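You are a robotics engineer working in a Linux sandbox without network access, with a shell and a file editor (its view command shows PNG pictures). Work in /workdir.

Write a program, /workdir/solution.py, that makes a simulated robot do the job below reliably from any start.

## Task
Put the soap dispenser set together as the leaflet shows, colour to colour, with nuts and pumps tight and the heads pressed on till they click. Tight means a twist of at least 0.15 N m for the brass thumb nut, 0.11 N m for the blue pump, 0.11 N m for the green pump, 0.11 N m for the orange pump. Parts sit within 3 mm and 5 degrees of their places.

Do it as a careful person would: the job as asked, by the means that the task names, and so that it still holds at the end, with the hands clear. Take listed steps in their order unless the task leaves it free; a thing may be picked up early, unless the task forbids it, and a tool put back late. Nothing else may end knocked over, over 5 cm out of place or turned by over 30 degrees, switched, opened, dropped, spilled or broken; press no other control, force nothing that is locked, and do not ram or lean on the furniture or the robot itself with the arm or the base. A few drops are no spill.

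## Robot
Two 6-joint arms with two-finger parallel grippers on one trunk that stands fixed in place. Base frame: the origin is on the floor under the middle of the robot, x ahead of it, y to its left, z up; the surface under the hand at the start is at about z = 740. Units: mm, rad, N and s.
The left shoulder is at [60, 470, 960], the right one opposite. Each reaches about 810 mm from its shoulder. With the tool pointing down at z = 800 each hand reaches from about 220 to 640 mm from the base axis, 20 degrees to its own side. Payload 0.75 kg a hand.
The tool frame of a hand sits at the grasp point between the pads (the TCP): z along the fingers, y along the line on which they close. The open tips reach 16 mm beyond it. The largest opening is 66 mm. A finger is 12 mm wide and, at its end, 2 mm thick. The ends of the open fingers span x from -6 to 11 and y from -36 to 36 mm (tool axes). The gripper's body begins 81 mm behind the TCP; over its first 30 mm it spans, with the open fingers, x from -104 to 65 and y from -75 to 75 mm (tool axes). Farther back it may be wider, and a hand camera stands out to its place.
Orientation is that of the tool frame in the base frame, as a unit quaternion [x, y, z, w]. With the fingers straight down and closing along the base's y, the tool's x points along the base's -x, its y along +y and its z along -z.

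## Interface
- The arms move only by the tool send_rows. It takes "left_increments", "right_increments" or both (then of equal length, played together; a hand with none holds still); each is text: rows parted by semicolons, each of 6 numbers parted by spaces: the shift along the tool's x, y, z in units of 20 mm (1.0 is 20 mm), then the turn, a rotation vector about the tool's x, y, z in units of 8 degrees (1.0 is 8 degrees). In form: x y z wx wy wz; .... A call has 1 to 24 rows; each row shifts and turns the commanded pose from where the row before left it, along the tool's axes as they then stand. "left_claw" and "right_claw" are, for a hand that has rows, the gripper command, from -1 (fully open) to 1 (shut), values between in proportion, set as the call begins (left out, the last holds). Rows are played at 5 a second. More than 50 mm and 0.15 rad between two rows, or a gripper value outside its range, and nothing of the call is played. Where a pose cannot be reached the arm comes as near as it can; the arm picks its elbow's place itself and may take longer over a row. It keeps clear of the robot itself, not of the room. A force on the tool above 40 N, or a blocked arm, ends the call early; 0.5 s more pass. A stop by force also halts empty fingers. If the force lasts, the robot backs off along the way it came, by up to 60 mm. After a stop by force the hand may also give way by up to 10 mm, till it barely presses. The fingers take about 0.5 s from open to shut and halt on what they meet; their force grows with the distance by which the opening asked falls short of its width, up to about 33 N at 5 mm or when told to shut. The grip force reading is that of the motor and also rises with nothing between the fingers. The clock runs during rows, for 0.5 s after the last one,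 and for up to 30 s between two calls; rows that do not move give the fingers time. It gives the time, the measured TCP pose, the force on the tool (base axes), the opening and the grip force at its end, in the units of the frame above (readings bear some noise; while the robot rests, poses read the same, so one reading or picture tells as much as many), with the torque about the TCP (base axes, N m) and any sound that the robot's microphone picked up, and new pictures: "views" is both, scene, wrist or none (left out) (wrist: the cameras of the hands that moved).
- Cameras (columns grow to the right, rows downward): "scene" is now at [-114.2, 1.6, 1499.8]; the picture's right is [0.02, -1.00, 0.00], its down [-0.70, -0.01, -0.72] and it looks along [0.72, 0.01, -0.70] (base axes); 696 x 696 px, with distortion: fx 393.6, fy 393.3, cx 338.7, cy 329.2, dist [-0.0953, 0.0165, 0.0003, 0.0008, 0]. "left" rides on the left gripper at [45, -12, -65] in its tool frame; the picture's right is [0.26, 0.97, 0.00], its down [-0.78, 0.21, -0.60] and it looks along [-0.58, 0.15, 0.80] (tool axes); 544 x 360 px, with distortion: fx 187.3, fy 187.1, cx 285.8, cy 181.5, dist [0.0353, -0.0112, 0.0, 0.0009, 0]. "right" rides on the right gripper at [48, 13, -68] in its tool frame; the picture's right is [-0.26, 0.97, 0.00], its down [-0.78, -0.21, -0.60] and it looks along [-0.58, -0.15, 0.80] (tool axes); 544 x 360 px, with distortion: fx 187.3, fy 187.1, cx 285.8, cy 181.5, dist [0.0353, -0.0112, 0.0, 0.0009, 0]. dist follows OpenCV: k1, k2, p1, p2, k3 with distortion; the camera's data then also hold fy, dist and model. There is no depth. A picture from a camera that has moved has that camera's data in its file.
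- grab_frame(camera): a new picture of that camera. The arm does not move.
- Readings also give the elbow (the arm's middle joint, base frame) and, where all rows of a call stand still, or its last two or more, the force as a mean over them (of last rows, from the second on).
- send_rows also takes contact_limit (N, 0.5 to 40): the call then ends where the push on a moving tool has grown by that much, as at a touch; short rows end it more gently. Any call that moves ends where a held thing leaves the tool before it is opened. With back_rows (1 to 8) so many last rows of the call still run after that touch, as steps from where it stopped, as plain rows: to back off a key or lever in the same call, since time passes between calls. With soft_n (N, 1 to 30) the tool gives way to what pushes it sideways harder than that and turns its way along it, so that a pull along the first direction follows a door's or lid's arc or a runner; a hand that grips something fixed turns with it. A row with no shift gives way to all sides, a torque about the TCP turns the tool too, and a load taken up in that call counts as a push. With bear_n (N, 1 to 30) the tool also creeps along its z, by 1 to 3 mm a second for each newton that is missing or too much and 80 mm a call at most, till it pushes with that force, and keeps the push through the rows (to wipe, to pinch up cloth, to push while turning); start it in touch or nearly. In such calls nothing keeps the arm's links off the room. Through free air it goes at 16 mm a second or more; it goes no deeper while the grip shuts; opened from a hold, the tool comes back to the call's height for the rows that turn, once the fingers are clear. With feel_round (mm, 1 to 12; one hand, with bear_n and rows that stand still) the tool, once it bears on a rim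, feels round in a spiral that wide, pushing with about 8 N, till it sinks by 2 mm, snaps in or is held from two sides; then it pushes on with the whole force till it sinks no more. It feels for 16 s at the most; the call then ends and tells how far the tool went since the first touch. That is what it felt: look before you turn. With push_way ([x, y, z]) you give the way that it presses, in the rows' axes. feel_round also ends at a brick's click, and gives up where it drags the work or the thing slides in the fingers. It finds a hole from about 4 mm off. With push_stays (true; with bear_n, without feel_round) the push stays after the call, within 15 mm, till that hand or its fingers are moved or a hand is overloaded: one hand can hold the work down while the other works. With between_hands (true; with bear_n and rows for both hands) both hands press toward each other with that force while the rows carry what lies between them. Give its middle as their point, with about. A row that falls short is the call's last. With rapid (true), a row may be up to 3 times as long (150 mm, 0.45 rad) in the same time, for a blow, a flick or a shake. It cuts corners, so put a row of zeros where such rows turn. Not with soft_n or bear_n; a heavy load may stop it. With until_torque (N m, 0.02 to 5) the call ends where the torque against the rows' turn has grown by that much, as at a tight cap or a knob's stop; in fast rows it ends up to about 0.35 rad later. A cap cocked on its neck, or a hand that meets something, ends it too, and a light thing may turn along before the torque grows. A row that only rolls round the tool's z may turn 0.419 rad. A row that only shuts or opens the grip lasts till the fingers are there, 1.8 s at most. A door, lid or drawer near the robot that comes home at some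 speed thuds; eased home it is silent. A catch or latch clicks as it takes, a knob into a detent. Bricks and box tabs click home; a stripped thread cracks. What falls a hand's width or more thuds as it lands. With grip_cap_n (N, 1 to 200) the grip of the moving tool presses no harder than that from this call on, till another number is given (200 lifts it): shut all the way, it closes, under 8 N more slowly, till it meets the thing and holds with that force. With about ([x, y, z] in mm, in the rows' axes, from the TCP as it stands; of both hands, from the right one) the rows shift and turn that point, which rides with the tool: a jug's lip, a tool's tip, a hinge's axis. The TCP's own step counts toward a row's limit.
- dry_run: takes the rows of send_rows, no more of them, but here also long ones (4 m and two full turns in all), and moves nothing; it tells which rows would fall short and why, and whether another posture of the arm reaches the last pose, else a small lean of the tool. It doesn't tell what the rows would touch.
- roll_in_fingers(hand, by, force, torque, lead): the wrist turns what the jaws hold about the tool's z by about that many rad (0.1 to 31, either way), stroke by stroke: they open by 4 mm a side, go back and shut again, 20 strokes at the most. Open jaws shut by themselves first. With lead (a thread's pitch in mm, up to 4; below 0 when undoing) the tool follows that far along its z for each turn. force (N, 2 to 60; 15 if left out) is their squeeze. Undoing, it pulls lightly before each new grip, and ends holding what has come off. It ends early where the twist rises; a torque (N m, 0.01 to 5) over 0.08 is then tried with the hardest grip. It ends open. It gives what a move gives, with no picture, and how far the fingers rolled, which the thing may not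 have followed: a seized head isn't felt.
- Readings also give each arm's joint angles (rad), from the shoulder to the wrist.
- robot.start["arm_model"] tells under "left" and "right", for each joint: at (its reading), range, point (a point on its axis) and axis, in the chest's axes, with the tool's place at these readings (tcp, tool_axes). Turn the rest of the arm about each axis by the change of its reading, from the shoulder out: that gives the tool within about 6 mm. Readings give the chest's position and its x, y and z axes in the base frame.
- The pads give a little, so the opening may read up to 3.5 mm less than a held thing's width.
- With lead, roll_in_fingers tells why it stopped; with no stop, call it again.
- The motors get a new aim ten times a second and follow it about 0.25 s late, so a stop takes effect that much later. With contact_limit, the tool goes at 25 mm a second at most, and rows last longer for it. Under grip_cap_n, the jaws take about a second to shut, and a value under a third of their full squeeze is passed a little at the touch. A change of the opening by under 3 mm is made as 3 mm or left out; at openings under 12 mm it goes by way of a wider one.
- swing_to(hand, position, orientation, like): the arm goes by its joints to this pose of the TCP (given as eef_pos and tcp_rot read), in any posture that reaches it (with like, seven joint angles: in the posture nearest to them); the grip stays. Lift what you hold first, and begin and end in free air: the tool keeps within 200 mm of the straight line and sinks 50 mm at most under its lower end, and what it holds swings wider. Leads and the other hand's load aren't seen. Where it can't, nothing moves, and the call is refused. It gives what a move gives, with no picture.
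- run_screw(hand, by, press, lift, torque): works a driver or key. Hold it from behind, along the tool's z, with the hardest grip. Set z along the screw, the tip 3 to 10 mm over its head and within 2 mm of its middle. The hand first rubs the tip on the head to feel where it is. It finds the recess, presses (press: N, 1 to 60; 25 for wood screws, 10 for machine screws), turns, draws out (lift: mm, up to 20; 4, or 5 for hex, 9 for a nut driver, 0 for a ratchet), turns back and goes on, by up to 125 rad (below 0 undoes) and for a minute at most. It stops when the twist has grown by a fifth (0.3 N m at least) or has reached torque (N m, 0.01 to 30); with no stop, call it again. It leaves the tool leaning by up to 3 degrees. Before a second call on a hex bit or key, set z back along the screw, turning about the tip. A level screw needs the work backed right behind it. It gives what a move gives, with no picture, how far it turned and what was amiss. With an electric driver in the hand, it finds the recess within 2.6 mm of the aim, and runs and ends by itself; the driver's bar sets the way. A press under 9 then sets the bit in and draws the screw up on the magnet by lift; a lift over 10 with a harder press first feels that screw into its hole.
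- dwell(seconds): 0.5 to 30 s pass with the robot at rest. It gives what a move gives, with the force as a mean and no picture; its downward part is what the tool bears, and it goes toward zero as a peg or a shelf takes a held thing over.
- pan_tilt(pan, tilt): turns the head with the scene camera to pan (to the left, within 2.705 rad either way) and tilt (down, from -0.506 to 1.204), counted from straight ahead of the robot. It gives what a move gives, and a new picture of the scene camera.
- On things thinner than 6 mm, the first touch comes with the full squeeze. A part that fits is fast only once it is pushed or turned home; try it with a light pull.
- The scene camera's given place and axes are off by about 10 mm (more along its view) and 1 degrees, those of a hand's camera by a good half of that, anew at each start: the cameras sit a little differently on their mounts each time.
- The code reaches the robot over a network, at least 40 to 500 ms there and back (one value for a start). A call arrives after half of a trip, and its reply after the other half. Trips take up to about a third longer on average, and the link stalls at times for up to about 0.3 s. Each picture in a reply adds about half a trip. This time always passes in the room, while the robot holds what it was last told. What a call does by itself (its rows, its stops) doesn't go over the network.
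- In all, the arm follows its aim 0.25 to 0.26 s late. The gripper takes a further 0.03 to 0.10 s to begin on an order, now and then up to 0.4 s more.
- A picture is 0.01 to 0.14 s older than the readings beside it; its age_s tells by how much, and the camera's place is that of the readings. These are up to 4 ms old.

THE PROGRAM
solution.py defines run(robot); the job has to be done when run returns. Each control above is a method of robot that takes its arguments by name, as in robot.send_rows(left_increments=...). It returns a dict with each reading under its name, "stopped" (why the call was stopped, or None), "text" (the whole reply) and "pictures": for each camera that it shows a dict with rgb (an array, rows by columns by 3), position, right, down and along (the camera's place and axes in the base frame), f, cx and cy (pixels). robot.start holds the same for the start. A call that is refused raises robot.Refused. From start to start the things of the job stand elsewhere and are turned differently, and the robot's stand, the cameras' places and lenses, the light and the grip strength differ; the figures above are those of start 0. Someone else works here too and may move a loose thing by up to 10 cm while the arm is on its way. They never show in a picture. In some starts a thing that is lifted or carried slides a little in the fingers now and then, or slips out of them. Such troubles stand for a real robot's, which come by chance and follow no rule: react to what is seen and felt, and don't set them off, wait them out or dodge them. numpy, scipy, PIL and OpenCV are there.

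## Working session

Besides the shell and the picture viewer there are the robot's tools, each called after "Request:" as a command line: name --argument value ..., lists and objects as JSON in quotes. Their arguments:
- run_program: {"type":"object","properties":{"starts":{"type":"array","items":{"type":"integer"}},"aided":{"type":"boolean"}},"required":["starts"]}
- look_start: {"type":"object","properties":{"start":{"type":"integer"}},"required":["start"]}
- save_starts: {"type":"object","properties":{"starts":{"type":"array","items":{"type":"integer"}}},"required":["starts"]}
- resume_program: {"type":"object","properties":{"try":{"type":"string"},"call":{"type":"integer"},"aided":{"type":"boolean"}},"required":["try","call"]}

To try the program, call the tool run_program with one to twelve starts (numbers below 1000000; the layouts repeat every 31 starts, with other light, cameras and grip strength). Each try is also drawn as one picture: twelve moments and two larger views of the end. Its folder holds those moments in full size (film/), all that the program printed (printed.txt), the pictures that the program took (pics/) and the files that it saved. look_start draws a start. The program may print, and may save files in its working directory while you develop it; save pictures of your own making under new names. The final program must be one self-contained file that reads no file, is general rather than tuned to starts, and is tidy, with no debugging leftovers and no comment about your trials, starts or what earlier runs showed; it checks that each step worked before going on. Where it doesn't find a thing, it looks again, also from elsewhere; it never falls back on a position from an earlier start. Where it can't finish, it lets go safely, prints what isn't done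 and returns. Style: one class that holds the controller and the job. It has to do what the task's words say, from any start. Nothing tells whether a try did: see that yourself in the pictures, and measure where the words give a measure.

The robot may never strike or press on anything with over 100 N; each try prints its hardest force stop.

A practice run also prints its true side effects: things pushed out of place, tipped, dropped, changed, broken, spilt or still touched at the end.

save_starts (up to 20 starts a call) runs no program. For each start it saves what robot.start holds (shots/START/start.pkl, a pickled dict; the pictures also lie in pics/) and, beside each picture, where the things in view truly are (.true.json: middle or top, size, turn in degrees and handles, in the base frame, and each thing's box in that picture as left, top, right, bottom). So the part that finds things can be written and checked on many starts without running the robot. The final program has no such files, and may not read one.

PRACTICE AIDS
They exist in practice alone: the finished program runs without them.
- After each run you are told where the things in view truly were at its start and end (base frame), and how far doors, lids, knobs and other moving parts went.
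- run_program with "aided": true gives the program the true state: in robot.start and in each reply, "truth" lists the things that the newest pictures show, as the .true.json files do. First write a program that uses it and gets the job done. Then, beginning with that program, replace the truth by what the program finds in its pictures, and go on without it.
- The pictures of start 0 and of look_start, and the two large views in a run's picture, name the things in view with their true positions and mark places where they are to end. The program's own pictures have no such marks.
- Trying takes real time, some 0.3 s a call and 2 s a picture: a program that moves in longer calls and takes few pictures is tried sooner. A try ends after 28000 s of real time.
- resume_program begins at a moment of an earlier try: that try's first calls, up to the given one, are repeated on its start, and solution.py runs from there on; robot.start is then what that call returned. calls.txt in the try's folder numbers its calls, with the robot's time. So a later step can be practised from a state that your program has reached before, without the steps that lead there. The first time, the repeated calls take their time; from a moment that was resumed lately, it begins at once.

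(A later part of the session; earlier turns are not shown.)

```bash
cd /workdir && cat src/g_handling*
```

```text
    # ---- taking things up and putting them down

    def refit(self, name, views, spread=None, least=0.35):
        """Fits a thing anew to views from near by; the fit says whether it is seen about where it was thought to be."""
        thing = self.things[name]
        if spread is None and (thing.shape.kind not in RESTING or thing.shape is BAR):
            spread = (4, 4, 0.8, 0.002, 0.002, 0.02)
        T = thing.T
        if name in self.fitted:
            T = self.upright(name)
        elif thing.shape.kind not in RESTING:
            T = pose(rot_z(heading(T)), np.r_[T[:2, 3], TABLE])
        parts = [part for part in self.fitted if name == "stand" and part not in self.lost and SHAPES[part].kind != "head"
                 and (part in self.fast or SHAPES[part].kind not in THREADS)]
        shape = stand_with(*((part, self.sunk[part]) for part in parts)) if parts else thing.shape
        blockers = self.obstacles(name, *self.lost, *parts)

        def fit_from(start):
            return fit_part(views, shape, start, spread, reaches=(9, 6, 4, 3, 2), blockers=blockers)

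        fit = fit_from(T)
        if name == "stand" and 0.1 < fit.share < 0.5:
            rivals = [fit_from(nudged(T, np.r_[way, 0, 0, turn])) for way in ring(8, 8, 0, sides=6) for turn in (0.025, -0.025)]
            fit = max([fit] + rivals, key=lambda rival: rival.share + 0.12 * (rival is fit))
        fit.seen = fit.share > least
        if fit.seen:
            self.place(name, fit.T)
        return fit

    def upright(self, name):
        """The pose of a fitted part, level and at the height that its seat gives it."""
        T = self.things[name].T
        return pose(rot_z(heading(T)), np.r_[T[:2, 3], self.seat_of(name)[2, 3] - self.sunk[name]])

    def glimpse(self, name, views):
        """Refits a thing, and first the stand if it is fitted to that."""
        if name not in self.fitted:
            return self.refit(name, views)
        stand, fit = self.refit("stand", views), self.refit(name, views, (2, 2, 2, 0.01, 0.01, 0.1))
        fit.absent = stand.absent
        return fit

    def sight(self, name, views):
        """Refits a thing that has to be there.

        The stand may be hidden once it has been looked for; a part that has stirred may have toppled.
        """
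        fit = self.glimpse(name, views)
        if name in ["stand"] + self.fitted:
            there = fit.seen or ("stand" in self.searched and not fit.absent)
        else:
            stirred = name in ORDER and (fit.share < 0.55 or np.linalg.norm(fit.x[:3]) > 6)
            there = fit.seen and not (stirred and name not in self.searched)
        if not there:
            self.lost.update([name] + ["stand"] * (name in self.fitted))
            raise Setback(f"the {name} isn't as it was")

    def peek(self, hand, name, view):
        """A view from a little aside, where the held part hides less of a thing."""
        thing, T = self.things[name], self.target(hand)

        def shown(way):
            moved = Record(**{**vars(view), "T": shifted(view.T, way)})
            return len(outline(moved, thing.shape, thing.T, self.obstacles(name))[0])

        for way in sorted(ring(65, 65, 10, sides=8), key=shown, reverse=True):
            if way_out(hand, self.arms[hand].goal, self.balls(hand), self.obstacles(), [[way]]):
                self.slide(hand, shifted(T, way), 12)
                view = self.look(hand)
                self.slide(hand, T, 12)
                break
        return view

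    def ranked(self, moves):
        """Moves from the best to the worst; those like one that has gone wrong cost more."""
        for move in moves:
            move.cost += 3 * sum(move.hand == bad.hand and np.abs(move.q - bad.q).max() < 0.35 for bad in self.failed)
        return sorted(moves, key=lambda move: move.cost)

    def reach_for(self, name, move):
        """Brings the open hand round a thing, correcting by sight."""
        hand, thing, self.trying = move.hand, self.things[name], move
        self.set_gap(hand, move.opening)
        self.travel(hand, move.entry.q)
        views = [self.look(hand)]
        self.sight(name, views)
        for stop in move.entry.stops[-2::-1]:
            self.slide(hand, thing.T @ inverse(move.T) @ stop, 10)
            views.append(self.look(hand))
            self.sight(name, views)
        for other, neighbour in self.things.items():
            near = np.linalg.norm(apply(neighbour.T, neighbour.shape.corners) - thing.T[:3, 3], axis=1).min() < 110
            if near and other not in (name, "leaflet", *self.fitted) and name not in self.fitted:
                self.refit(other, views, least=0.5)
        way = straight(self.target(hand), thing.T @ move.grasp, 8)
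        if clearance(hand_balls(move.opening), np.array(way), self.obstacles()).min() < 0.3:
            raise Setback(f"there is no room to take the {name} that way")
        self.follow(hand, way)
        self.settle(hand)

    def take(self, name, move):
        """Grips a thing and measures how it sits in the fingers."""
        hand, arm, thing = move.hand, self.arms[move.hand], self.things[name]
        self.reach_for(name, move)
        self.set_gap(hand, 0, grip_cap_n=FULL_GRIP)
        arm.held, arm.grip = name, inverse(self.tool(hand)) @ thing.T
        arm.grip[1, 3] -= apply(arm.grip, apply(move.grasp, PAD))[1]
        arm.hold = Record(move=move, grip=arm.grip, swell=None, unseen=0)
        return self.look(hand)

    def pick_up(self, name, move):
        self.take(name, move)
        self.withdraw(move.hand)
        self.look_at_hold(move.hand, self.arms[move.hand].grip)

    def let_go(self, hand):
        """Takes the strain off the arm and opens the fingers."""
        arm = self.arms[hand]
        self.place(arm.held, self.tool(hand) @ arm.grip)
        arm.held = None
        self.play(hand, [self.joints(hand)] * 2, push=NO_PUSH)
        self.set_gap(hand, arm.hold.move.opening)

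    def give_up_hold(self, hand):
        """Marks a hold as unfit for seating, so that the part is taken anew; False if that was tried often enough."""
        move = self.arms[hand].hold.move
        if not move.fits or len(self.failed) > 3:
            return False
        move.fits = False
        self.failed.append(move)
        return True

    def look_at_hold(self, hand, grip):
        """A new view; it is a setback if the held part has slipped far from a grip, or its hold can't be trusted."""
        view, arm = self.look(hand), self.arms[hand]
        slid = np.linalg.norm(apply(arm.grip @ arm.hold.move.grasp, PAD) - PAD)
        if (arm.hold.unseen > 1 or slid > 7.5) and self.give_up_hold(hand):
            raise Setback(f"the {arm.held} isn't held well enough")
        slip = to_vector(pose(None, -PAD) @ arm.grip @ inverse(grip) @ pose(None, PAD))
        if np.linalg.norm(slip[:3]) > 7 or np.linalg.norm(slip[3:]) > 0.2:
            raise Setback(f"the {arm.held} has slipped in the fingers")
        return view

    def hold_table(self, hand, grip):
        """A grip of the held part, as a table of grasps."""
        arm = self.arms[hand]
        row = Record(**{**vars(arm.hold.move), "pose": inverse(grip), "cost": 0})
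        return table_of(self.things[arm.held].shape.kind, [row])

    def stopover(self, hand, later=None):
        """The best way to lay the held part down, to be taken up anew or later on.

        A pump that is held by its tube droops, and is righted by the table.
        """
        arm = self.arms[hand]
        thing, things, taken = self.things[arm.held], self.obstacles(), arm.hold.move
        hold = self.hold_table(hand, inverse(taken.grasp) if taken.width < 5 else arm.grip)
        if thing.shape is BAR:
            places = [(0, self.homes[arm.held])]
        else:
            places = free_places(thing.shape, taken.T, things + (later or []), self.area)
        fittings = fitting_costs(thing.shape, self.goals(arm.held), later or things)
        stops = stopovers(thing.shape, places, [(hand, hold, 0)], fittings, later or things)
        return first_free(self.ranked(put_moves(hand, hold, stops, things, 40, DETOUR)), thing.shape, things)

    def lay_down(self, hand, move):
        """Lays the held part down; with no move for it, back where it was taken from."""
        arm = self.arms[hand]
        move = self.trying = move or arm.hold.move
        name, thing, grip = arm.held, self.things[arm.held], arm.grip
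        self.travel(hand, move.lift.q)
        self.look_at_hold(hand, grip)
        tool = move.T @ move.grasp
        floor, lowest = (apply(T, thing.shape.corners)[:, 2].min() for T in (move.T, tool @ arm.grip))
        with suppress(Setback):
            for stop in move.lift.stops[-2::-1]:
                self.slide(hand, stop, 10)
            self.slide(hand, shifted(tool, (np.clip(max(floor, TABLE) - lowest, -5, 8) - 1.5) * UP), 6)
        if np.linalg.norm((self.tool(hand) - tool)[:3, 3]) > 25:
            raise Setback(f"the {name} can't be laid down there")
        self.let_go(hand)
        thing.T = move.T
        self.lost.add(name)
        self.withdraw(hand)
        self.search(name)

    # ---- fitting the parts

    def support_of(self, name):
        colour, kind = name.split()
        return {"pump": colour + " bottle", "head": colour + " pump"}.get(kind, "stand")

    def seat_of(self, name):
        """Where a part sits before it is tightened or pressed; pumps and heads go by what bears them."""
        seat = self.things["stand"].T @ pose(None, (0, *SEATS[name]))
        support = self.support_of(name)
        if support in self.fitted:
            bearer = self.things[support]
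            seat[:2, 3] = apply(bearer.T, (0, 0, bearer.shape.high[2]))[:2]
        return seat

    def goals(self, name):
        """The poses in which a part may be seated, each with a cost. A head can be turned to the front afterwards."""
        seat = self.seat_of(name)
        if SHAPES[name].kind != "head":
            return [(0, seat)]
        return [(abs(turn) / 150 + 1.5 * (turn != 0), seat @ pose(rot_z(np.radians(180 + turn)))) for turn in range(-180, 180, 30)]

    def fitting(self, hand):
        """The best way to bring the held part down onto its seat."""
        name = self.arms[hand].held
        hold, lift = self.hold_table(hand, self.arms[hand].grip), LIFT[SHAPES[name].kind]
        for move in self.ranked(put_moves(hand, hold, self.goals(name), self.obstacles(), lift, hold.fitting)):
            tool = forward(hand, move.q)
            move.rise = joint_path(hand, straight(tool, shifted(tool, (lift + 10) * UP), 15), move.q)
            if move.rise:
                return move
        return None

    def seated(self, hand):
        """The tool's pose with the held part on its seat."""
        arm = self.arms[hand]
        return self.seat_of(arm.held) @ arm.hold.on_seat @ inverse(arm.grip)

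    def off_seat(self, hand):
        """How far the held part is from its seat."""
        return ((self.tool(hand) - self.seated(hand)) @ self.arms[hand].grip)[:3, 3]

    def peck(self, hand, goal, mouth, stir):
        """Lifts the tool, lowers it toward a goal, stirs, and lowers it on."""
        start, above, below = self.target(hand), shifted(goal, mouth.hover * UP), shifted(goal, mouth.lower * UP)
        stops = [start, shifted(start, max(above[2, 3] - start[2, 3], 0) * UP), above, shifted(goal, mouth.upper * UP)]
        poses = [T for a, b, step in zip(stops, stops[1:], (6, 8, 3)) for T in straight(a, b, step)]
        pushes = [0] * len(poses)
        for a in np.arange(1, 8 * stir.rounds + 1) * np.pi / 4:
            level, width = between(stops[-1], below, a / (2 * np.pi * stir.rounds)), min(a / (9 * stir.rounds - 7.5), 1)
            poses.append(shifted(turned_about(level, apply(goal, PAD), width * stir.turn * np.sin(2 * a)),
                                 width * stir.radius * np.array([np.cos(a), np.sin(a), 0])))
            pushes.append(stir.push)
        poses += [below] * 2 if stir.shove else straight(below, shifted(below, -3 * UP), 3)
        pushes += [stir.shove] * (len(poses) - len(pushes))
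        self.follow(hand, poses, push=np.outer(pushes, [0, 0, -1, 0, 0, 0]))

    def hover(self, hand, height):
        """Holds the part over its seat and looks at both."""
        arm = self.arms[hand]
        self.slide(hand, shifted(self.seated(hand), height * UP), 8, push=NO_PUSH)
        arm.hold.views = arm.hold.views[-2:] + [self.look_at_hold(hand, arm.hold.planned)]
        self.glimpse(self.support_of(arm.held), arm.hold.views)

    def lower_tube(self, hand):
        """Feels for the neck with a pump's tube, which is only in it if nothing stops it or holds it aside."""
        top, across = max(TUBE_LEVELS), self.target(hand)[:3, 1] * [1, 1, 0]
        for count, (ahead, aside) in enumerate(TUBE_TRIALS):
            if count % 3 == 0:
                self.hover(hand, top)
            trial = ahead * np.cross(across, UP) + aside * across
            for height, share in TUBE_LEVELS.items():
                aim = height * UP + share * trial
                self.slide(hand, shifted(self.seated(hand), aim), 5)
                miss = self.off_seat(hand) - aim
                if height < top and (miss[2] > 4.5 or np.linalg.norm(miss) > 6):
                    self.slide(hand, shifted(self.seated(hand), trial + top * UP), 8)
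                    break
            else:
                return
        raise Setback("the tube doesn't find the neck")

    def enter(self, hand):
        """Feels for the mouth that the held part has to pass, along a widening spiral, and sets the part home."""
        arm = self.arms[hand]
        kind = SHAPES[arm.held].kind
        mouth, stir = MOUTHS[kind], STIRS[kind]
        hover, upper, _, entered = mouth
        for count in range(15):
            if count % 4 == 0:
                self.hover(hand, hover)
            if count % 4 == 0 and kind in RIMS:
                aside, top = RIMS[kind]
                goal = self.seated(hand)
                self.peck(hand, shifted(goal, aside * (-1) ** (count // 4) * goal[:3, 1]), mouth, stir._replace(rounds=0))
                arm.hold.on_seat[2, 3] = np.clip(arm.hold.on_seat[2, 3] + self.off_seat(hand)[2] - top, -3.5, 4.5)
            way = np.array([np.cos(2.4 * count), np.sin(2.4 * count), 0])
            self.peck(hand, shifted(self.seated(hand), stir.apart * np.sqrt(count) * way), mouth, stir)
            if entered < self.off_seat(hand)[2] < min(upper, entered + 7) and not stir.shove:
                self.slide(hand, shifted(self.seated(hand), self.off_seat(hand) * [1, 1, 0] + (entered - 5) * UP), 4)
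            if self.off_seat(hand)[2] < entered:
                break
        else:
            raise Setback(f"the {arm.held} doesn't go in")
        for _ in range(3):
            self.slide(hand, shifted(self.seated(hand), self.off_seat(hand) * [1, 1, 0] - 2.5 * UP), 4, push=NO_PUSH)
            if self.off_seat(hand)[2] < 2:
                break
            self.peck(hand, self.target(hand), Mouth(0, 0, 0, 0), stir)

    def seat(self, name, move):
        """Sets the held part on its counterpart, by sight and by feel. A head stays in the fingers to be pressed on."""
        hand, arm, kind, self.trying = move.hand, self.arms[move.hand], SHAPES[name].kind, move
        hold, support = arm.hold, self.support_of(name)
        spin = pose(rot_z(heading(inverse(self.seat_of(name)) @ move.T)))
        hold.on_seat, hold.planned = spin.copy(), arm.grip
        self.travel(hand, move.rise[-1])
        hold.views = [self.look_at_hold(hand, hold.planned)]
        if kind == "bar" or not self.glimpse(support, hold.views).seen:
            hold.views.append(self.peek(hand, support, hold.views[0]))
            self.sight(support, hold.views)
        try:
            if kind == "pump":
                self.lower_tube(hand)
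            self.enter(hand)
        except Setback:
            self.lost.add("stand")
            self.give_up_hold(hand)
            rise = forward(hand, move.rise[-1])[2, 3] - self.target(hand)[2, 3]
            self.slide(hand, shifted(self.target(hand), rise * UP), 8, push=NO_PUSH)
            raise
        self.fitted.append(name)
        self.things[name].T, self.sunk[name] = self.seat_of(name) @ spin, 0.0
        if kind != "head" or move.width != TURNED_WIDTH[kind] or lean(self.tool(hand)) < 115:
            self.let_go(hand)
            self.things[name].T = self.seat_of(name) @ spin
            self.leave(hand, name)

    def sits(self, name, views, least=0.4):
        """Whether a part is seen to sit upright in its place."""
        self.refit("stand", views)
        fit = self.refit(name, views, (2, 2, 4, 0.03, 0.03, 0.1), least)
        off = fit.T[:3, 3] - self.seat_of(name)[:3, 3] + self.sunk[name] * UP
        highest = max(MOUTHS[SHAPES[name].kind].entered, 5)
        return fit.seen and np.abs(off[:2]).max() < 6 and -8 < off[2] < highest and lean(fit.T) < 6

    def leave(self, hand, name):
        """Draws the open hand back from a fitted part, and checks that it sits right."""
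        self.withdraw(hand)
        if not self.sits(name, [self.look(hand)], 0.5):
            self.lost.update((name, "stand"))
            raise Setback(f"the {name} doesn't seem to sit right")
        self.things[name].T = self.upright(name)

    # ---- turning and pressing

    def swing_round(self, hand, axis, angle, step=0.14, **options):
        """Turns the tool about the vertical through a point, and tells how far it got."""
        start = self.target(hand)
        turns = np.linspace(0, angle, int(abs(angle) / step) + 2)[1:]
        self.follow(hand, [turned_about(start, axis, turn) for turn in turns], **options)
        return angle / 2 + wrap(heading(self.target(hand) @ inverse(start)) - angle / 2)

    def best_turn(self, name, angles):
        thing, things = self.things[name], self.obstacles(name)
        move = first_free(self.ranked(turn_moves(thing.shape, thing.T, angles, things)), thing.shape, things, False)
        if move is None:
            raise Setback(f"no hand can turn the {name}")
        return move

    def tighten(self, name):
        """Runs a nut or pump down with a light grip till it is snug, then turns it firmly till it twice holds the twist."""
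        thing, thread = self.things[name], THREADS[SHAPES[name].kind]
        move = self.best_turn(name, [-LONG_STROKE])
        hand, firm = move.hand, thread.firm
        snug, proofs, turned = False, 0, 0.0
        self.reach_for(name, move)
        while turned < 4 * np.pi * thread.travel / thread.pitch + 6 * SHORT_STROKE:
            self.centre_on(name, move)
            self.set_gap(hand, 0, grip_cap_n=firm if snug else thread.light)
            gap = self.gap(hand)
            if gap < move.width - 6:
                self.lost.update((name, "stand"))
                raise Setback(f"the fingers miss the {name}")
            angle = self.swing_round(hand, thing.T[:3, 3], max(move.angle, -SHORT_STROKE) if snug else move.angle,
                                     SHORT_STROKE / 23.5 if snug else 0.14, until_torque=thread.tight if snug else SNUG)
            stopped, turned = bool(self.reading["stopped"]), turned - angle
            self.sunk[name] = min(self.sunk[name] - angle * thread.pitch / (2 * np.pi), thread.travel)
            far_down = self.sunk[name] > 0.8 * thread.travel
            held = stopped or (far_down and self.gap(hand) < gap - 1.2)
            if snug and not stopped:
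                firm = min(1.25 * firm, thread.firmest)
            proofs = proofs + held if snug else 0
            snug = held or (snug and far_down)
            self.set_gap(hand, move.opening)
            if stopped:
                self.swing(hand, self.joints(hand))
            if proofs == 2:
                if self.sunk[name] < thread.travel / 3 and not self.failed:
                    raise Setback(f"the {name} stops too early")
                self.fast.add(name)
                self.sunk[name] = thread.travel
                return self.leave(hand, name)
            self.swing_round(hand, thing.T[:3, 3], -angle)
        raise Setback(f"the {name} doesn't get tight")

    def centre_on(self, name, move):
        """Sets the open hand on a part's axis, a little toward where the stand began, so that it doesn't wander."""
        hand, thing = move.hand, self.things[name]
        self.glimpse(name, [self.look(hand)])
        thing.T = pose(move.T[:3, :3], self.upright(name)[:3, 3])
        home = apply(self.homes["stand"], (0, *SEATS[name])) - thing.T[:3, 3]
        self.slide(hand, shifted(thing.T @ move.grasp, np.clip(0.25 * home, -2, 2) * [1, 1, 0]), 5)
        self.settle(hand)

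    def askew(self, name):
        """The turn that brings a head's spout to the front."""
        return wrap(heading(self.things["stand"].T) + np.pi - heading(self.things[name].T))

    def press_on(self, name):
        """Presses a seated head down till it clicks, in the grip that it came in or in a new one."""
        for _ in range(3):
            if not self.holder_of(name):
                self.take(name, self.best_turn(name, [0.2, -0.2]))
            hand = self.holder_of(name)
            if any(self.press(hand, force) for force in SNAP_FORCES):
                self.fast.add(name)
                self.sunk[name] = SNAP_TRAVEL
            self.swing(hand, self.joints(hand))
            self.let_go(hand)
            self.leave(hand, name)
            if name in self.fast:
                return
        raise Setback(f"the {name} doesn't click")

    def face_front(self, name):
        """Turns a head's spout to the front, and presses it right down, where it can't stand askew.

        The bottle goes along as far as its play in the well lets it. So the last turns take it to the end of that play,
        and from there to the middle.
        """
        thing = self.things[name]
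        for _ in range(7):
            angle = self.askew(name)
            ways = [way + np.sign(way) * 2 * BOTTLE_PLAY for way in (angle, angle - 2 * np.pi * np.sign(angle))]
            move = self.best_turn(name, ways)
            hand = move.hand
            self.take(name, move)
            self.swing_round(hand, thing.T[:3, 3], move.angle)
            self.refit("stand", [self.look(hand)])
            near = abs(self.askew(name)) < 0.3
            if near:
                self.press(hand, HOME_FORCE)
                side = np.sign(self.askew(name))
                for beyond in (-1.3 * side * BOTTLE_PLAY, side * BOTTLE_PLAY, 0):
                    self.swing_round(hand, thing.T[:3, 3], self.askew(name) + beyond, 0.04)
                    self.refit("stand", [self.look(hand)])
            self.let_go(hand)
            self.leave(hand, name)
            if near and abs(self.askew(name)) < np.radians(3):
                return
        raise Setback(f"the {name} doesn't face the front")

    def press(self, hand, force):
        """Presses straight down and eases off again in one move; True if that made a click."""
        pushes = np.outer([0.2, 0.4, 0.6, 0.7, 0.8, 0.9, 1, 1, 1, 0.8, 0.6, 0.4, 0.2, 0, 0], [0, 0, -force, 0, 0, 0])
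        down = joint_path(hand, [shifted(self.tool(hand), -3 * UP)], self.arms[hand].goal)
        try:
            self.play(hand, down * len(pushes), push=pushes)
        except Setback as setback:
            print(setback)
        return "snap" in self.reading["text"]
```

```bash
cd /workdir && cat src/e_motion*
```

```text
# --------------------------------------------------------------- the program

STIFFNESS = np.array([72.0, 230, 260, 80, 90, 10.4])
SAG = np.array([0, 3.0, 2.15, 8, 8, 0]) / 1000
FRICTION = np.array([2.3, 3.8, 3.3, 3, 3.3, 2.6]) / 1000
FRICTION_UNDER_LOAD = 0.0015
ROW_UNITS = np.r_[[20.0] * 3, [np.radians(8)] * 3]
BAR_WEIGHT, FULL_GRIP = 2.8, 200
NO_PUSH = np.zeros(6)
ORDER = ([f"{colour} bottle" for colour in COLOURS[::-1]] + ["neck bar", "left nut", "right nut"]
         + [f"{colour} {kind}" for kind in ("pump", "head") for colour in COLOURS])

# Heights above its seat at which a part hovers, between which it is stirred, and at which it has surely entered.
Mouth = namedtuple("Mouth", "hover upper lower entered")
MOUTHS = {"bottle": Mouth(27, 15, 15, 8), "bar": Mouth(29, 21, 5, 6.5), "nut": Mouth(11, 5, 5, 3),
          "pump": Mouth(15, 5, 5, 5), "head": Mouth(8, 2, 2, 0.7)}
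# Heights of a pump above its seat with the tube's tip over the neck, past its rim, past the bar's level and deep inside,
# each with the share of a trial's offset that is kept there.
TUBE_LEVELS = {116: 1, 101: 1, 78: 1, 50: 0.5, 26: 0}
# The offsets at which the tube is tried, across and along the fingers' closing line; it is least sure across it.
TUBE_TRIALS = ((0, 0), (8, 0), (-8, 0), (0, 7), (0, -7), (16, 0), (-16, 0), (9, 7), (-9, -7), (9, -7), (-9, 7), (24, 0), (-24, 0))
# How far apart a part is tried, and how it is stirred: the radius and rounds of a spiral, a turn,
# and the pushes (N) during it and after it.
Stir = namedtuple("Stir", "apart radius rounds turn push shove")
STIRS = {"bottle": Stir(2, 2.0, 1, 0.04, 0, 0), "bar": Stir(0.7, 4.0, 2, 0.035, 0, 0), "nut": Stir(1, 2.5, 2, 0, 2.5, 3),
         "pump": Stir(1, 1.8, 1, 0, 0, 0), "head": Stir(1, 2.0, 1, 0, 2.5, 9)}
# Where a part enters by little, the top of its counterpart is felt first: how far aside, and how high above the seat.
RIMS = {"nut": (5.0, 6.0), "head": (6.0, 3.0)}
# A thread's travel and pitch, the grips (N) that run it down and tighten it, and the twist (N m) to reach.
THREADS = {"nut": Record(travel=6.5, pitch=1.0, light=12, firm=18, firmest=30, tight=0.2),
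           "pump": Record(travel=4.4, pitch=3.0, light=9, firm=15, firmest=24, tight=0.15)}
SNUG, LONG_STROKE, SHORT_STROKE = 0.06, 3.3, 0.8
BOTTLE_PLAY = np.radians(5.5)
SNAP_TRAVEL, SNAP_FORCES, HOME_FORCE = 9.0, (25, 30, 35, 38), 20
# How far a fixture may be dragged out of the way at a time, and how far off it may be left.
DRAGS = {"pump holder": Record(distances=(20, 40, 70, 110, 160), leeway=30), "stand": Record(distances=(16, 28, 40), leeway=38)}
# Heights at which a part that has got away may have come to lie: on the stand's base, on a bottle, on the bar.
LEDGES = (TABLE + 30, TABLE + 70, TABLE + 113)
CREEP = 10.0
Setback = RuntimeError


class Assembler:
    """Holds the controller, what is known of the table, and the job."""

    def __init__(self, robot):
        self.robot = robot
        self.reading = robot.start
        self.arms = {}
        for hand in HANDS:
            q = self.read_joints(hand)
            self.arms[hand] = Record(offset=np.zeros(6), mount=MOUNTS[hand], aim=q - SAG * gravity_torque(hand, q),
                                     goal=q, drag=np.zeros(6), push=np.zeros(6),
                                     held=None, grip=None, hold=None, sight=None, blocked=[])
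        self.things, self.homes, self.area = {}, {}, None
        self.fitted, self.fast, self.done, self.lost = [], set(), [], set()
        self.sunk, self.dragged, self.searched = dict.fromkeys(ORDER, 0.0), {}, set()
        self.trying, self.failed = None, []
        self.floor = TABLE + 125

    # ---- moving the arms

    def read_joints(self, hand):
        """The motors' angles, refined by the finer reading of the tool's place."""
        q = np.delete(np.array(self.reading[hand + "_joint angles"], float), 2)
        place = forward(hand, q)[:3, 3]
        J = jacobian(hand, q, place)[:3]
        return q + J.T @ np.linalg.solve(J @ J.T + 2e4 * np.eye(3), self.reading[hand + "_eef_pos"] - place)

    def joints(self, hand):
        return self.read_joints(hand) + self.arms[hand].offset

    def tool(self, hand):
        return forward(hand, self.joints(hand))

    def target(self, hand):
        return forward(hand, self.arms[hand].goal)

    def gap(self, hand):
        return float(self.reading[hand + "_finger_gap"])

    def note(self, reply):
        if "time" in reply:
            self.reading = reply
        return reply

    def command_for(self, hand, q):
        """The motors' aim that brings the soft joints to q, against weight, friction and the wanted push."""
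        arm = self.arms[hand]
        wrench = arm.push + np.r_[0, 0, BAR_WEIGHT * (arm.held == "neck bar"), 0, 0, 0]
        torque = jacobian(hand, q, apply(forward(hand, q), PAD)).T @ (wrench * [0.001, 0.001, 0.001, 1, 1, 1])
        load = gravity_torque(hand, q)
        friction = FRICTION + FRICTION_UNDER_LOAD * np.abs(load - torque)
        return q - arm.offset - SAG * load + arm.drag * friction + torque / STIFFNESS

    def note_stop(self, hand):
        """A stop leaves the motors aiming at about where the arm has got to; the next swing makes that exact."""
        arm = self.arms[hand]
        arm.goal, arm.drag, arm.push = self.joints(hand), np.zeros(6), np.zeros(6)
        arm.aim = self.command_for(hand, arm.goal)

    def send(self, hand, aims, **options):
        """Plays a list of the motors' aims; a stop is a setback, unless it is the one on torque that was asked for."""
        arm = self.arms[hand]
        poses = [forward(hand, aim) for aim in [arm.aim] + aims]
        rows = []
        for before, after in zip(poses, poses[1:]):
            step = to_vector(inverse(before) @ after)
            parts = int(max(np.linalg.norm(step[:3]) / 48, np.linalg.norm(step[3:]) / 0.145)) + 1
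            marks = [between(before, after, k / parts) for k in range(parts + 1)]
            rows += [to_vector(inverse(a) @ b) / ROW_UNITS for a, b in zip(marks, marks[1:])]
        arm.aim = aims[-1]
        for first in range(0, len(rows), 24):
            text = "; ".join(" ".join(f"{value:.5f}" for value in row) for row in rows[first:first + 24])
            reply = self.note(self.robot.send_rows(**{hand + "_increments": text}, **options))
            if reply["stopped"] or "out of reach" in reply["text"]:
                self.note_stop(hand)
                if "torque grew" in (reply["stopped"] or ""):
                    break
                raise Setback(f"the {hand} arm stopped: {reply['stopped'] or 'out of reach'}")
        return reply

    def play(self, hand, path, push=None, **options):
        """Moves through joint angles; a push (N and N m, base axes) is given for each of them or for the last."""
        arm = self.arms[hand]
        pushes = arm.push if push is None else np.array(push, float)
        if pushes.ndim == 1:
            pushes = np.linspace(arm.push, pushes, len(path) + 1)[1:]
        aims = []
        for q, arm.push in zip(path, pushes):
            arm.drag = np.clip(arm.drag + (q - arm.goal) / 0.0012, -1, 1)
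            arm.goal = q
            aims.append(self.command_for(hand, q))
        return self.send(hand, aims, **options)

    def follow(self, hand, poses, **options):
        path = joint_path(hand, poses, self.arms[hand].goal, JOINT_SPARE)
        if path is None:
            raise Setback(f"the {hand} arm can't follow its way")
        return self.play(hand, path, **options)

    def slide(self, hand, T, step=20.0, **options):
        """Moves the tool along a straight line."""
        return self.follow(hand, straight(self.target(hand), T, step), **options)

    def settle(self, hand):
        """Corrects what the soft joints fell short, by their readings; much of that means an obstacle."""
        arm = self.arms[hand]
        extra = np.zeros(6)
        for count in range(4):
            miss = np.linalg.norm((apply(self.target(hand), PAD) - apply(self.tool(hand), PAD)) * [1, 1, 0.6])
            if miss < 1.2 or count == 3:
                break
            short = arm.goal - self.joints(hand)
            extra = (extra + 0.5 * np.clip(short, -0.008, 0.008)) * (arm.drag * np.sign(short) > 0.9)
            arm.drag = np.clip(short / 0.002, -1, 1)
            self.send(hand, [self.command_for(hand, arm.goal) + extra])
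        if miss > 5:
            raise Setback(f"something is in the {hand} hand's way")

    def swing(self, hand, q):
        """Goes by the joints, in shorter swings if need be; this also sets the commanded pose anew."""
        arm = self.arms[hand]
        length = np.abs((q - arm.goal) * SWEEP).max()
        if length < 1:
            arm.drag = np.clip((q - self.joints(hand)) / 0.002, -1, 1)
            aim = self.command_for(hand, q)
            T = forward(hand, aim)
            try:
                reply = self.note(self.robot.swing_to(
                    hand=hand, position=T[:3, 3].tolist(), like=np.insert(aim, 2, 0).tolist(),
                    orientation=Rotation.from_matrix(T[:3, :3]).as_quat().tolist()))
            except self.robot.Refused as refusal:
                if length < 0.08:
                    raise Setback(f"the {hand} arm can't swing: {refusal}") from None
            else:
                arm.aim, arm.goal = aim, q
                if reply["stopped"]:
                    self.note_stop(hand)
                    raise Setback(f"the {hand} arm stopped: {reply['stopped']}")
                return
        halfway = [arm.goal + share * (q - arm.goal) for share in (0.5, 0.35, 0.65)]
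        self.swing(hand, max(halfway, key=lambda stop: min(abs(stop[4]), 0.3)))
        self.swing(hand, q)

    def set_gap(self, hand, gap, rows=2, **options):
        claw = float(np.clip(1 - 2 * gap / OPEN, -1, 1))
        return self.send(hand, [self.arms[hand].aim] * rows, **{hand + "_claw": claw}, **options)

    def look(self, hand):
        """A new view of a hand's camera, with the fingers blanked out."""
        arm = self.arms[hand]
        view = new_view(self.send(hand, [arm.aim], views="wrist")["pictures"][hand], arm.mount)
        paint(view.hidden, view, finger_ends(self.gap(hand)).pieces + finger_roots(self.gap(hand)), np.eye(4))
        view.hidden = cv2.dilate(view.hidden, np.ones((7, 7), np.uint8))
        view.hand, view.joints = hand, self.read_joints(hand)
        view.T = camera_pose(view, arm.offset, arm.mount)
        if self.gap(hand) > OPEN - 3:
            arm.sight = Record(K=view.K, lens=view.lens, hidden=view.hidden)
        if arm.held:
            self.measure_grip(hand, view)
        return view

    def measure_grip(self, hand, view):
        """Finds the held part in the fingers, and blanks it out of the view."""
        arm, tool = self.arms[hand], self.tool(hand)
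        thing, hold = self.things[arm.held], arm.hold
        if self.is_empty(hand):
            raise Setback(f"the {arm.held} isn't in the fingers")
        if arm.held not in ORDER:
            return
        fit = fit_grip(view, thing.shape, tool, hold.grip, hold.swell, self.obstacles())
        hold.unseen = 0 if fit.share > 0.3 else hold.unseen + 1
        if not hold.unseen:
            arm.grip = inverse(tool) @ fit.T
            if fit.slid or not hold.swell:
                hold.grip, hold.swell = arm.grip, (fit.swell, 0.4)
        thing.T = tool @ arm.grip
        covered = paint(np.zeros_like(view.hidden), view, thing.shape.pieces, thing.T)
        view.hidden = view.hidden | cv2.dilate(covered, np.ones((7, 7), np.uint8))

    def is_empty(self, hand):
        return self.gap(hand) < max(self.arms[hand].hold.move.width - 8, 0.8)

    def obstacles(self, *left_out):
        """What stands on the table, but for what a hand holds and the names that are left out."""
        held = [arm.held for arm in self.arms.values()]
        return [thing for name, thing in self.things.items() if name not in held and name not in left_out]

    def balls(self, hand):
        """The hand with what it holds."""
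        arm = self.arms[hand]
        balls = hand_balls(round(self.gap(hand)))
        return np.vstack([balls, carried(self.things[arm.held].shape, arm.grip)]) if arm.held else balls

    def withdraw(self, hand):
        """Draws the hand, with what it holds, out into the open; not in a direction in which that has just failed."""
        arm, T = self.arms[hand], self.target(hand)
        ways = [way for way in (ways_up(T) if arm.held else ways_back(T))
                if all(unit(way[-1]) @ tried < 0.97 for tried in arm.blocked)]
        way = next(filter(None, (way_out(hand, arm.goal, self.balls(hand), self.obstacles(), ways, tolerance)
                                 for tolerance in (1, 4, 10, 40))), None)
        if way is None:
            arm.blocked = []
            return self.swing(hand, raised(hand, arm.goal, STANDOFF))
        arm.blocked.append(unit((way.stops[-1] - T)[:3, 3]))
        for stop in way.stops:
            self.slide(hand, stop, 10)
        arm.blocked = []

    def swing_clear(self, hand, q):
        """Swings to joint angles by a way that is free, if need be after drawing back."""
        for count in range(2):
            if count:
                self.withdraw(hand)
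            way = route(hand, self.arms[hand].goal, q, self.balls(hand), self.obstacles(), self.floor)
            for stop in way or ():
                self.swing(hand, stop)
            if way:
                return
        raise Setback(f"the {hand} arm has no free way")

    def park(self, hand):
        if np.abs(self.arms[hand].goal - PARKED).max() > 0.1:
            self.swing_clear(hand, PARKED)

    def travel(self, hand, q):
        """Goes to joint angles, with the other arm out of the way."""
        self.park(OTHER[hand])
        self.swing_clear(hand, q)
```

```bash
cd /workdir && cat src/h_job* src/z_run.py
```

```text
    # ---- the job

    def holder_of(self, name):
        return next((hand for hand, arm in self.arms.items() if arm.held == name), None)

    def best_pick(self, name, later=None):
        thing, things = self.things[name], self.obstacles(name)
        return first_free(self.ranked(pick_moves(thing.shape, thing.T, self.goals(name), things, later, self.area)),
                          thing.shape, things)

    def fetch(self, name, later=None):
        """Gets a part into a hand, unless it is in one."""
        for _ in range(5):
            if self.holder_of(name):
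                return self.holder_of(name)
            move = self.best_pick(name, later)
            if move:
                self.pick_up(name, move)
            else:
                self.make_way(name)
        raise Setback(f"the {name} can't be got at")

    def make_way(self, name):
        """Looks again at a part that the hands can't get at, or else moves the thing that keeps them from it."""
        if name not in self.searched:
            return self.search(name)
        thing = self.things[name]
        costs = {}
        for other in [other for other in ORDER + list(DRAGS) if other != name and other not in self.fitted]:
            room = clearance(part_balls(thing.shape), thing.T[None], [self.things[other]], floor=0, ample=140)[0]
            if room < 140:
                cost = min(pick_cost(thing.shape, thing.T, self.obstacles(name, other)), 50)
                costs[other] = cost + room / 30 + 10 * (other in self.searched)
        for other in sorted(costs, key=costs.get):
            if other in DRAGS:
                move = self.best_drag(other, self.freeing_goals(other, name))
                if move:
                    return self.clear_and_drag(other, move)
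            elif costs[other] < 60 and self.best_pick(other, self.obstacles(other)):
                return self.set_aside(other, self.obstacles(other))
        raise Setback(f"the {name} can't be got at")

    def after_drag(self, name, goal, part):
        """A part's pose and the things around it, once a fixture has been dragged to a goal."""
        fixture = self.things[name]
        motion = goal @ inverse(fixture.T)
        after = {key: Record(shape=other.shape, T=motion @ other.T) if key == name or rides_on(fixture, other) else other
                 for key, other in self.things.items()}
        return after.pop(part).T, list(after.values())

    def clear_and_drag(self, name, move):
        """Drags a fixture out of the way; but first sets aside a part that it would shut in."""
        for part in [part for part in ORDER if part not in self.fitted]:
            thing, (T, later) = self.things[part], self.after_drag(name, move.goal, part)
            if (pick_cost(thing.shape, T, later) > max(pick_cost(thing.shape, thing.T, self.obstacles(part)) + 2, 6)
                    and self.best_pick(part, later)):
                return self.set_aside(part, later)
        self.dragged.setdefault(name, self.things[name].T)
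        return self.drag(name, move)

    def freeing_goals(self, name, part):
        """Where to drag a fixture so that a part can be taken, the best place first."""
        fixture, goals = self.things[name], []
        for far in DRAGS[name].distances:
            for goal in drag_goals(fixture, far):
                inside = (self.area[:, :2] @ goal[:2, 3] + self.area[:, 2]).max() < 70
                if inside and sweeps_clear(fixture, goal, self.obstacles(name)):
                    cost = pick_cost(SHAPES[part], *self.after_drag(name, goal, part))
                    goals.append((cost + far / 50 + 2 * abs(heading(goal @ inverse(fixture.T))), goal))
            if sum(cost < 6 for cost, _ in goals) > 2:
                break
        return [goal for cost, goal in sorted(goals, key=lambda entry: entry[0])[:25] if np.isfinite(cost)]

    def best_drag(self, name, goals):
        """The grasp that drags a fixture to the first of some goals that an arm can bring it to."""
        fixture, things = self.things[name], self.obstacles(name)
        for goal in goals:
            move = first_free(self.ranked(drag_moves(fixture, goal, things)), fixture.shape, things, False)
            if move:
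                move.goal = goal
                return move
        return None

    def drag(self, name, move):
        """Drags a fixture over the table, with what lies on it."""
        hand, fixture = move.hand, self.things[name]
        riders = [key for key in ORDER if key not in self.fitted and rides_on(fixture, self.things[key])]
        self.take(name, move)
        start, hold = fixture.T, inverse(fixture.T) @ self.target(hand)
        goal = pose(rot_z(heading(move.goal @ inverse(start))) @ start[:3, :3], np.r_[move.goal[:2, 3], start[2, 3]])
        self.lost.update([name] + riders)
        self.follow(hand, [T @ hold for T in straight(start, goal, 6)])
        behind = apply(self.target(hand), PAD) - apply(self.tool(hand), PAD)
        self.slide(hand, shifted(self.target(hand), behind * [1, 1, 0]), 4)
        self.let_go(hand)
        for key in riders:
            self.things[key].T = fixture.T @ inverse(start) @ self.things[key].T
        self.withdraw(hand)
        for key in [name] + riders:
            self.search(key)
        self.homes[name] = fixture.T

    def put_back(self, name):
        """Drags a fixture that was in the way back to where it stood, if need be in stages."""
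        fixture, home = self.things[name], self.dragged[name]

        def astray(T):
            return max(np.linalg.norm((home - T)[:2, 3]) / DRAGS[name].leeway,
                       abs(wrap(heading(home) - heading(T), np.pi)) / np.radians(18))

        for _ in range(5):
            if astray(fixture.T) < 1:
                return
            goals = [goal for far in DRAGS[name].distances for goal in drag_goals(fixture, far)]
            if fixture.shape is not STAND:
                back = nudged(fixture.T, np.r_[(home - fixture.T)[:2, 3], 0, 0, 0, wrap(heading(home) - heading(fixture.T), np.pi)])
                goals += [shifted(back, way) for way in [0, *ring(10, 10, 0, sides=8), *ring(22, 22, 0, sides=8)]]
            move = self.best_drag(name, (goal for goal in sorted(goals, key=astray)[:60] if astray(goal) < astray(fixture.T) - 0.25
                                         and sweeps_clear(fixture, goal, self.obstacles(name))))
            if move is None:
                break
            self.drag(name, move)
        raise Setback(f"the {name} can't be put back")

    def set_aside(self, name, later):
        hand = self.fetch(name, later)
        move = self.stopover(hand, later)
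        self.lay_down(hand, move)
        if move is None:
            raise Setback(f"there is no place for the {name}")

    def by_its_turn(self, name):
        """The things around a part when its turn comes, with the stand having crept toward it."""
        off = apply(inverse(self.things["stand"].T), self.things[name].T[:3, 3])
        creep = self.things["stand"].T[:3, :3] @ unit(np.r_[off[0], off[1] - np.clip(off[1], -160, 160), 0]) * CREEP
        places = {key: min(self.goals(key), key=lambda goal: goal[0])[1] for key in ORDER[:ORDER.index(name)]}
        places["stand"] = self.things["stand"].T
        return [Record(shape=other.shape, T=shifted(places[key], creep)) if key in places else other
                for key, other in self.things.items() if key != name]

    def keep_in_reach(self, name):
        """Moves a part that would be hard to get at when its turn comes."""
        thing, later = self.things[name], self.by_its_turn(name)
        now = pick_cost(thing.shape, thing.T, self.obstacles(name))
        if self.holder_of(name) or pick_cost(thing.shape, thing.T, later) > np.clip(now + 3, 8, 12):
            self.set_aside(name, later)

    def fit(self, name):
        """Seats a part, by way of the table where the first grip won't do, and makes it fast."""
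        for _ in range(5):
            if name in self.fitted:
                break
            hand = self.fetch(name)
            direct = self.fitting(hand)
            detour = None if direct and direct.cost < DETOUR + 5 else self.stopover(hand)
            if direct and (detour is None or direct.cost < detour.cost):
                self.seat(name, direct)
            else:
                self.lay_down(hand, detour)
                self.failed += [] if detour else [self.trying]
        if name not in self.fitted:
            raise Setback(f"the {name} can't be brought to its place")
        kind = SHAPES[name].kind
        if kind in THREADS and name not in self.fast:
            self.tighten(name)
        if kind == "head" and name not in self.fast:
            self.press_on(name)
        if kind == "head":
            self.face_front(name)
        self.done.append(name)

    def free_hands(self):
        """Notes what isn't held any more, lets go of what is fixed, and draws the hands back from it."""
        for hand, arm in self.arms.items():
            if np.abs(arm.goal - PARKED).max() < 0.1 and not arm.held:
                continue
            self.play(hand, [self.joints(hand)] * 3, push=NO_PUSH)
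            if arm.held:
                self.place(arm.held, self.tool(hand) @ arm.grip)
                if self.is_empty(hand):
                    self.lost.add(arm.held)
                    arm.held = None
                elif arm.held in self.fitted or arm.held not in ORDER:
                    self.let_go(hand)
            if not arm.held and self.gap(hand) < 32:
                self.set_gap(hand, self.gap(hand) + SLACK)
            self.swing(hand, self.joints(hand))
            if clearance(self.balls(hand), self.target(hand)[None], self.obstacles())[0] < 15:
                self.withdraw(hand)

    def empty_hands(self, kept=None):
        for hand, arm in self.arms.items():
            if arm.held not in (None, kept):
                self.lay_down(hand, self.stopover(hand))

    def recover(self, subject=None):
        """After a setback: gets the hands clear, looks for what has got away, and puts down all but the step's subject."""
        self.free_hands()
        for name in sorted(self.lost, key=list(SHAPES).index):
            self.search(name)
        self.empty_hands(subject)

    def attempt(self, step, *arguments):
        """Runs a step, and after a setback again."""
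        self.failed, self.searched = [], set()
        for count in range(8):
            self.trying = None
            try:
                if count:
                    self.recover(*arguments)
                return step(*arguments)
            except (Setback, ValueError, self.robot.Refused) as setback:
                print(setback)
                reason = str(setback)
                self.failed += [self.trying] if self.trying else []
        raise Setback(reason)

    def assemble(self):
        self.attempt(self.survey)
        for name in ORDER[4:]:
            self.attempt(self.keep_in_reach, name)
        for name in ORDER:
            self.attempt(self.fit, name)

    def rest_arms(self):
        self.empty_hands()
        for hand in HANDS:
            self.park(hand)

    def work(self):
        """Does the job; where it can't, it leaves all in a safe state and says what is left."""
        left = []
        try:
            self.assemble()
        except Setback as setback:
            left.append(f"{setback}; not fitted: " + ", ".join(name for name in ORDER if name not in self.done))
            self.lost.clear()
            with suppress(Setback):
                self.free_hands()
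        for step in [(self.rest_arms,)] + [(self.put_back, name) for name in self.dragged] + [(self.rest_arms,)]:
            try:
                self.attempt(*step)
            except Setback as setback:
                left.append(str(setback))
        print("Not done: " + "; ".join(left) if left else "The set is put together.")


def run(robot):
    Assembler(robot).work()
```

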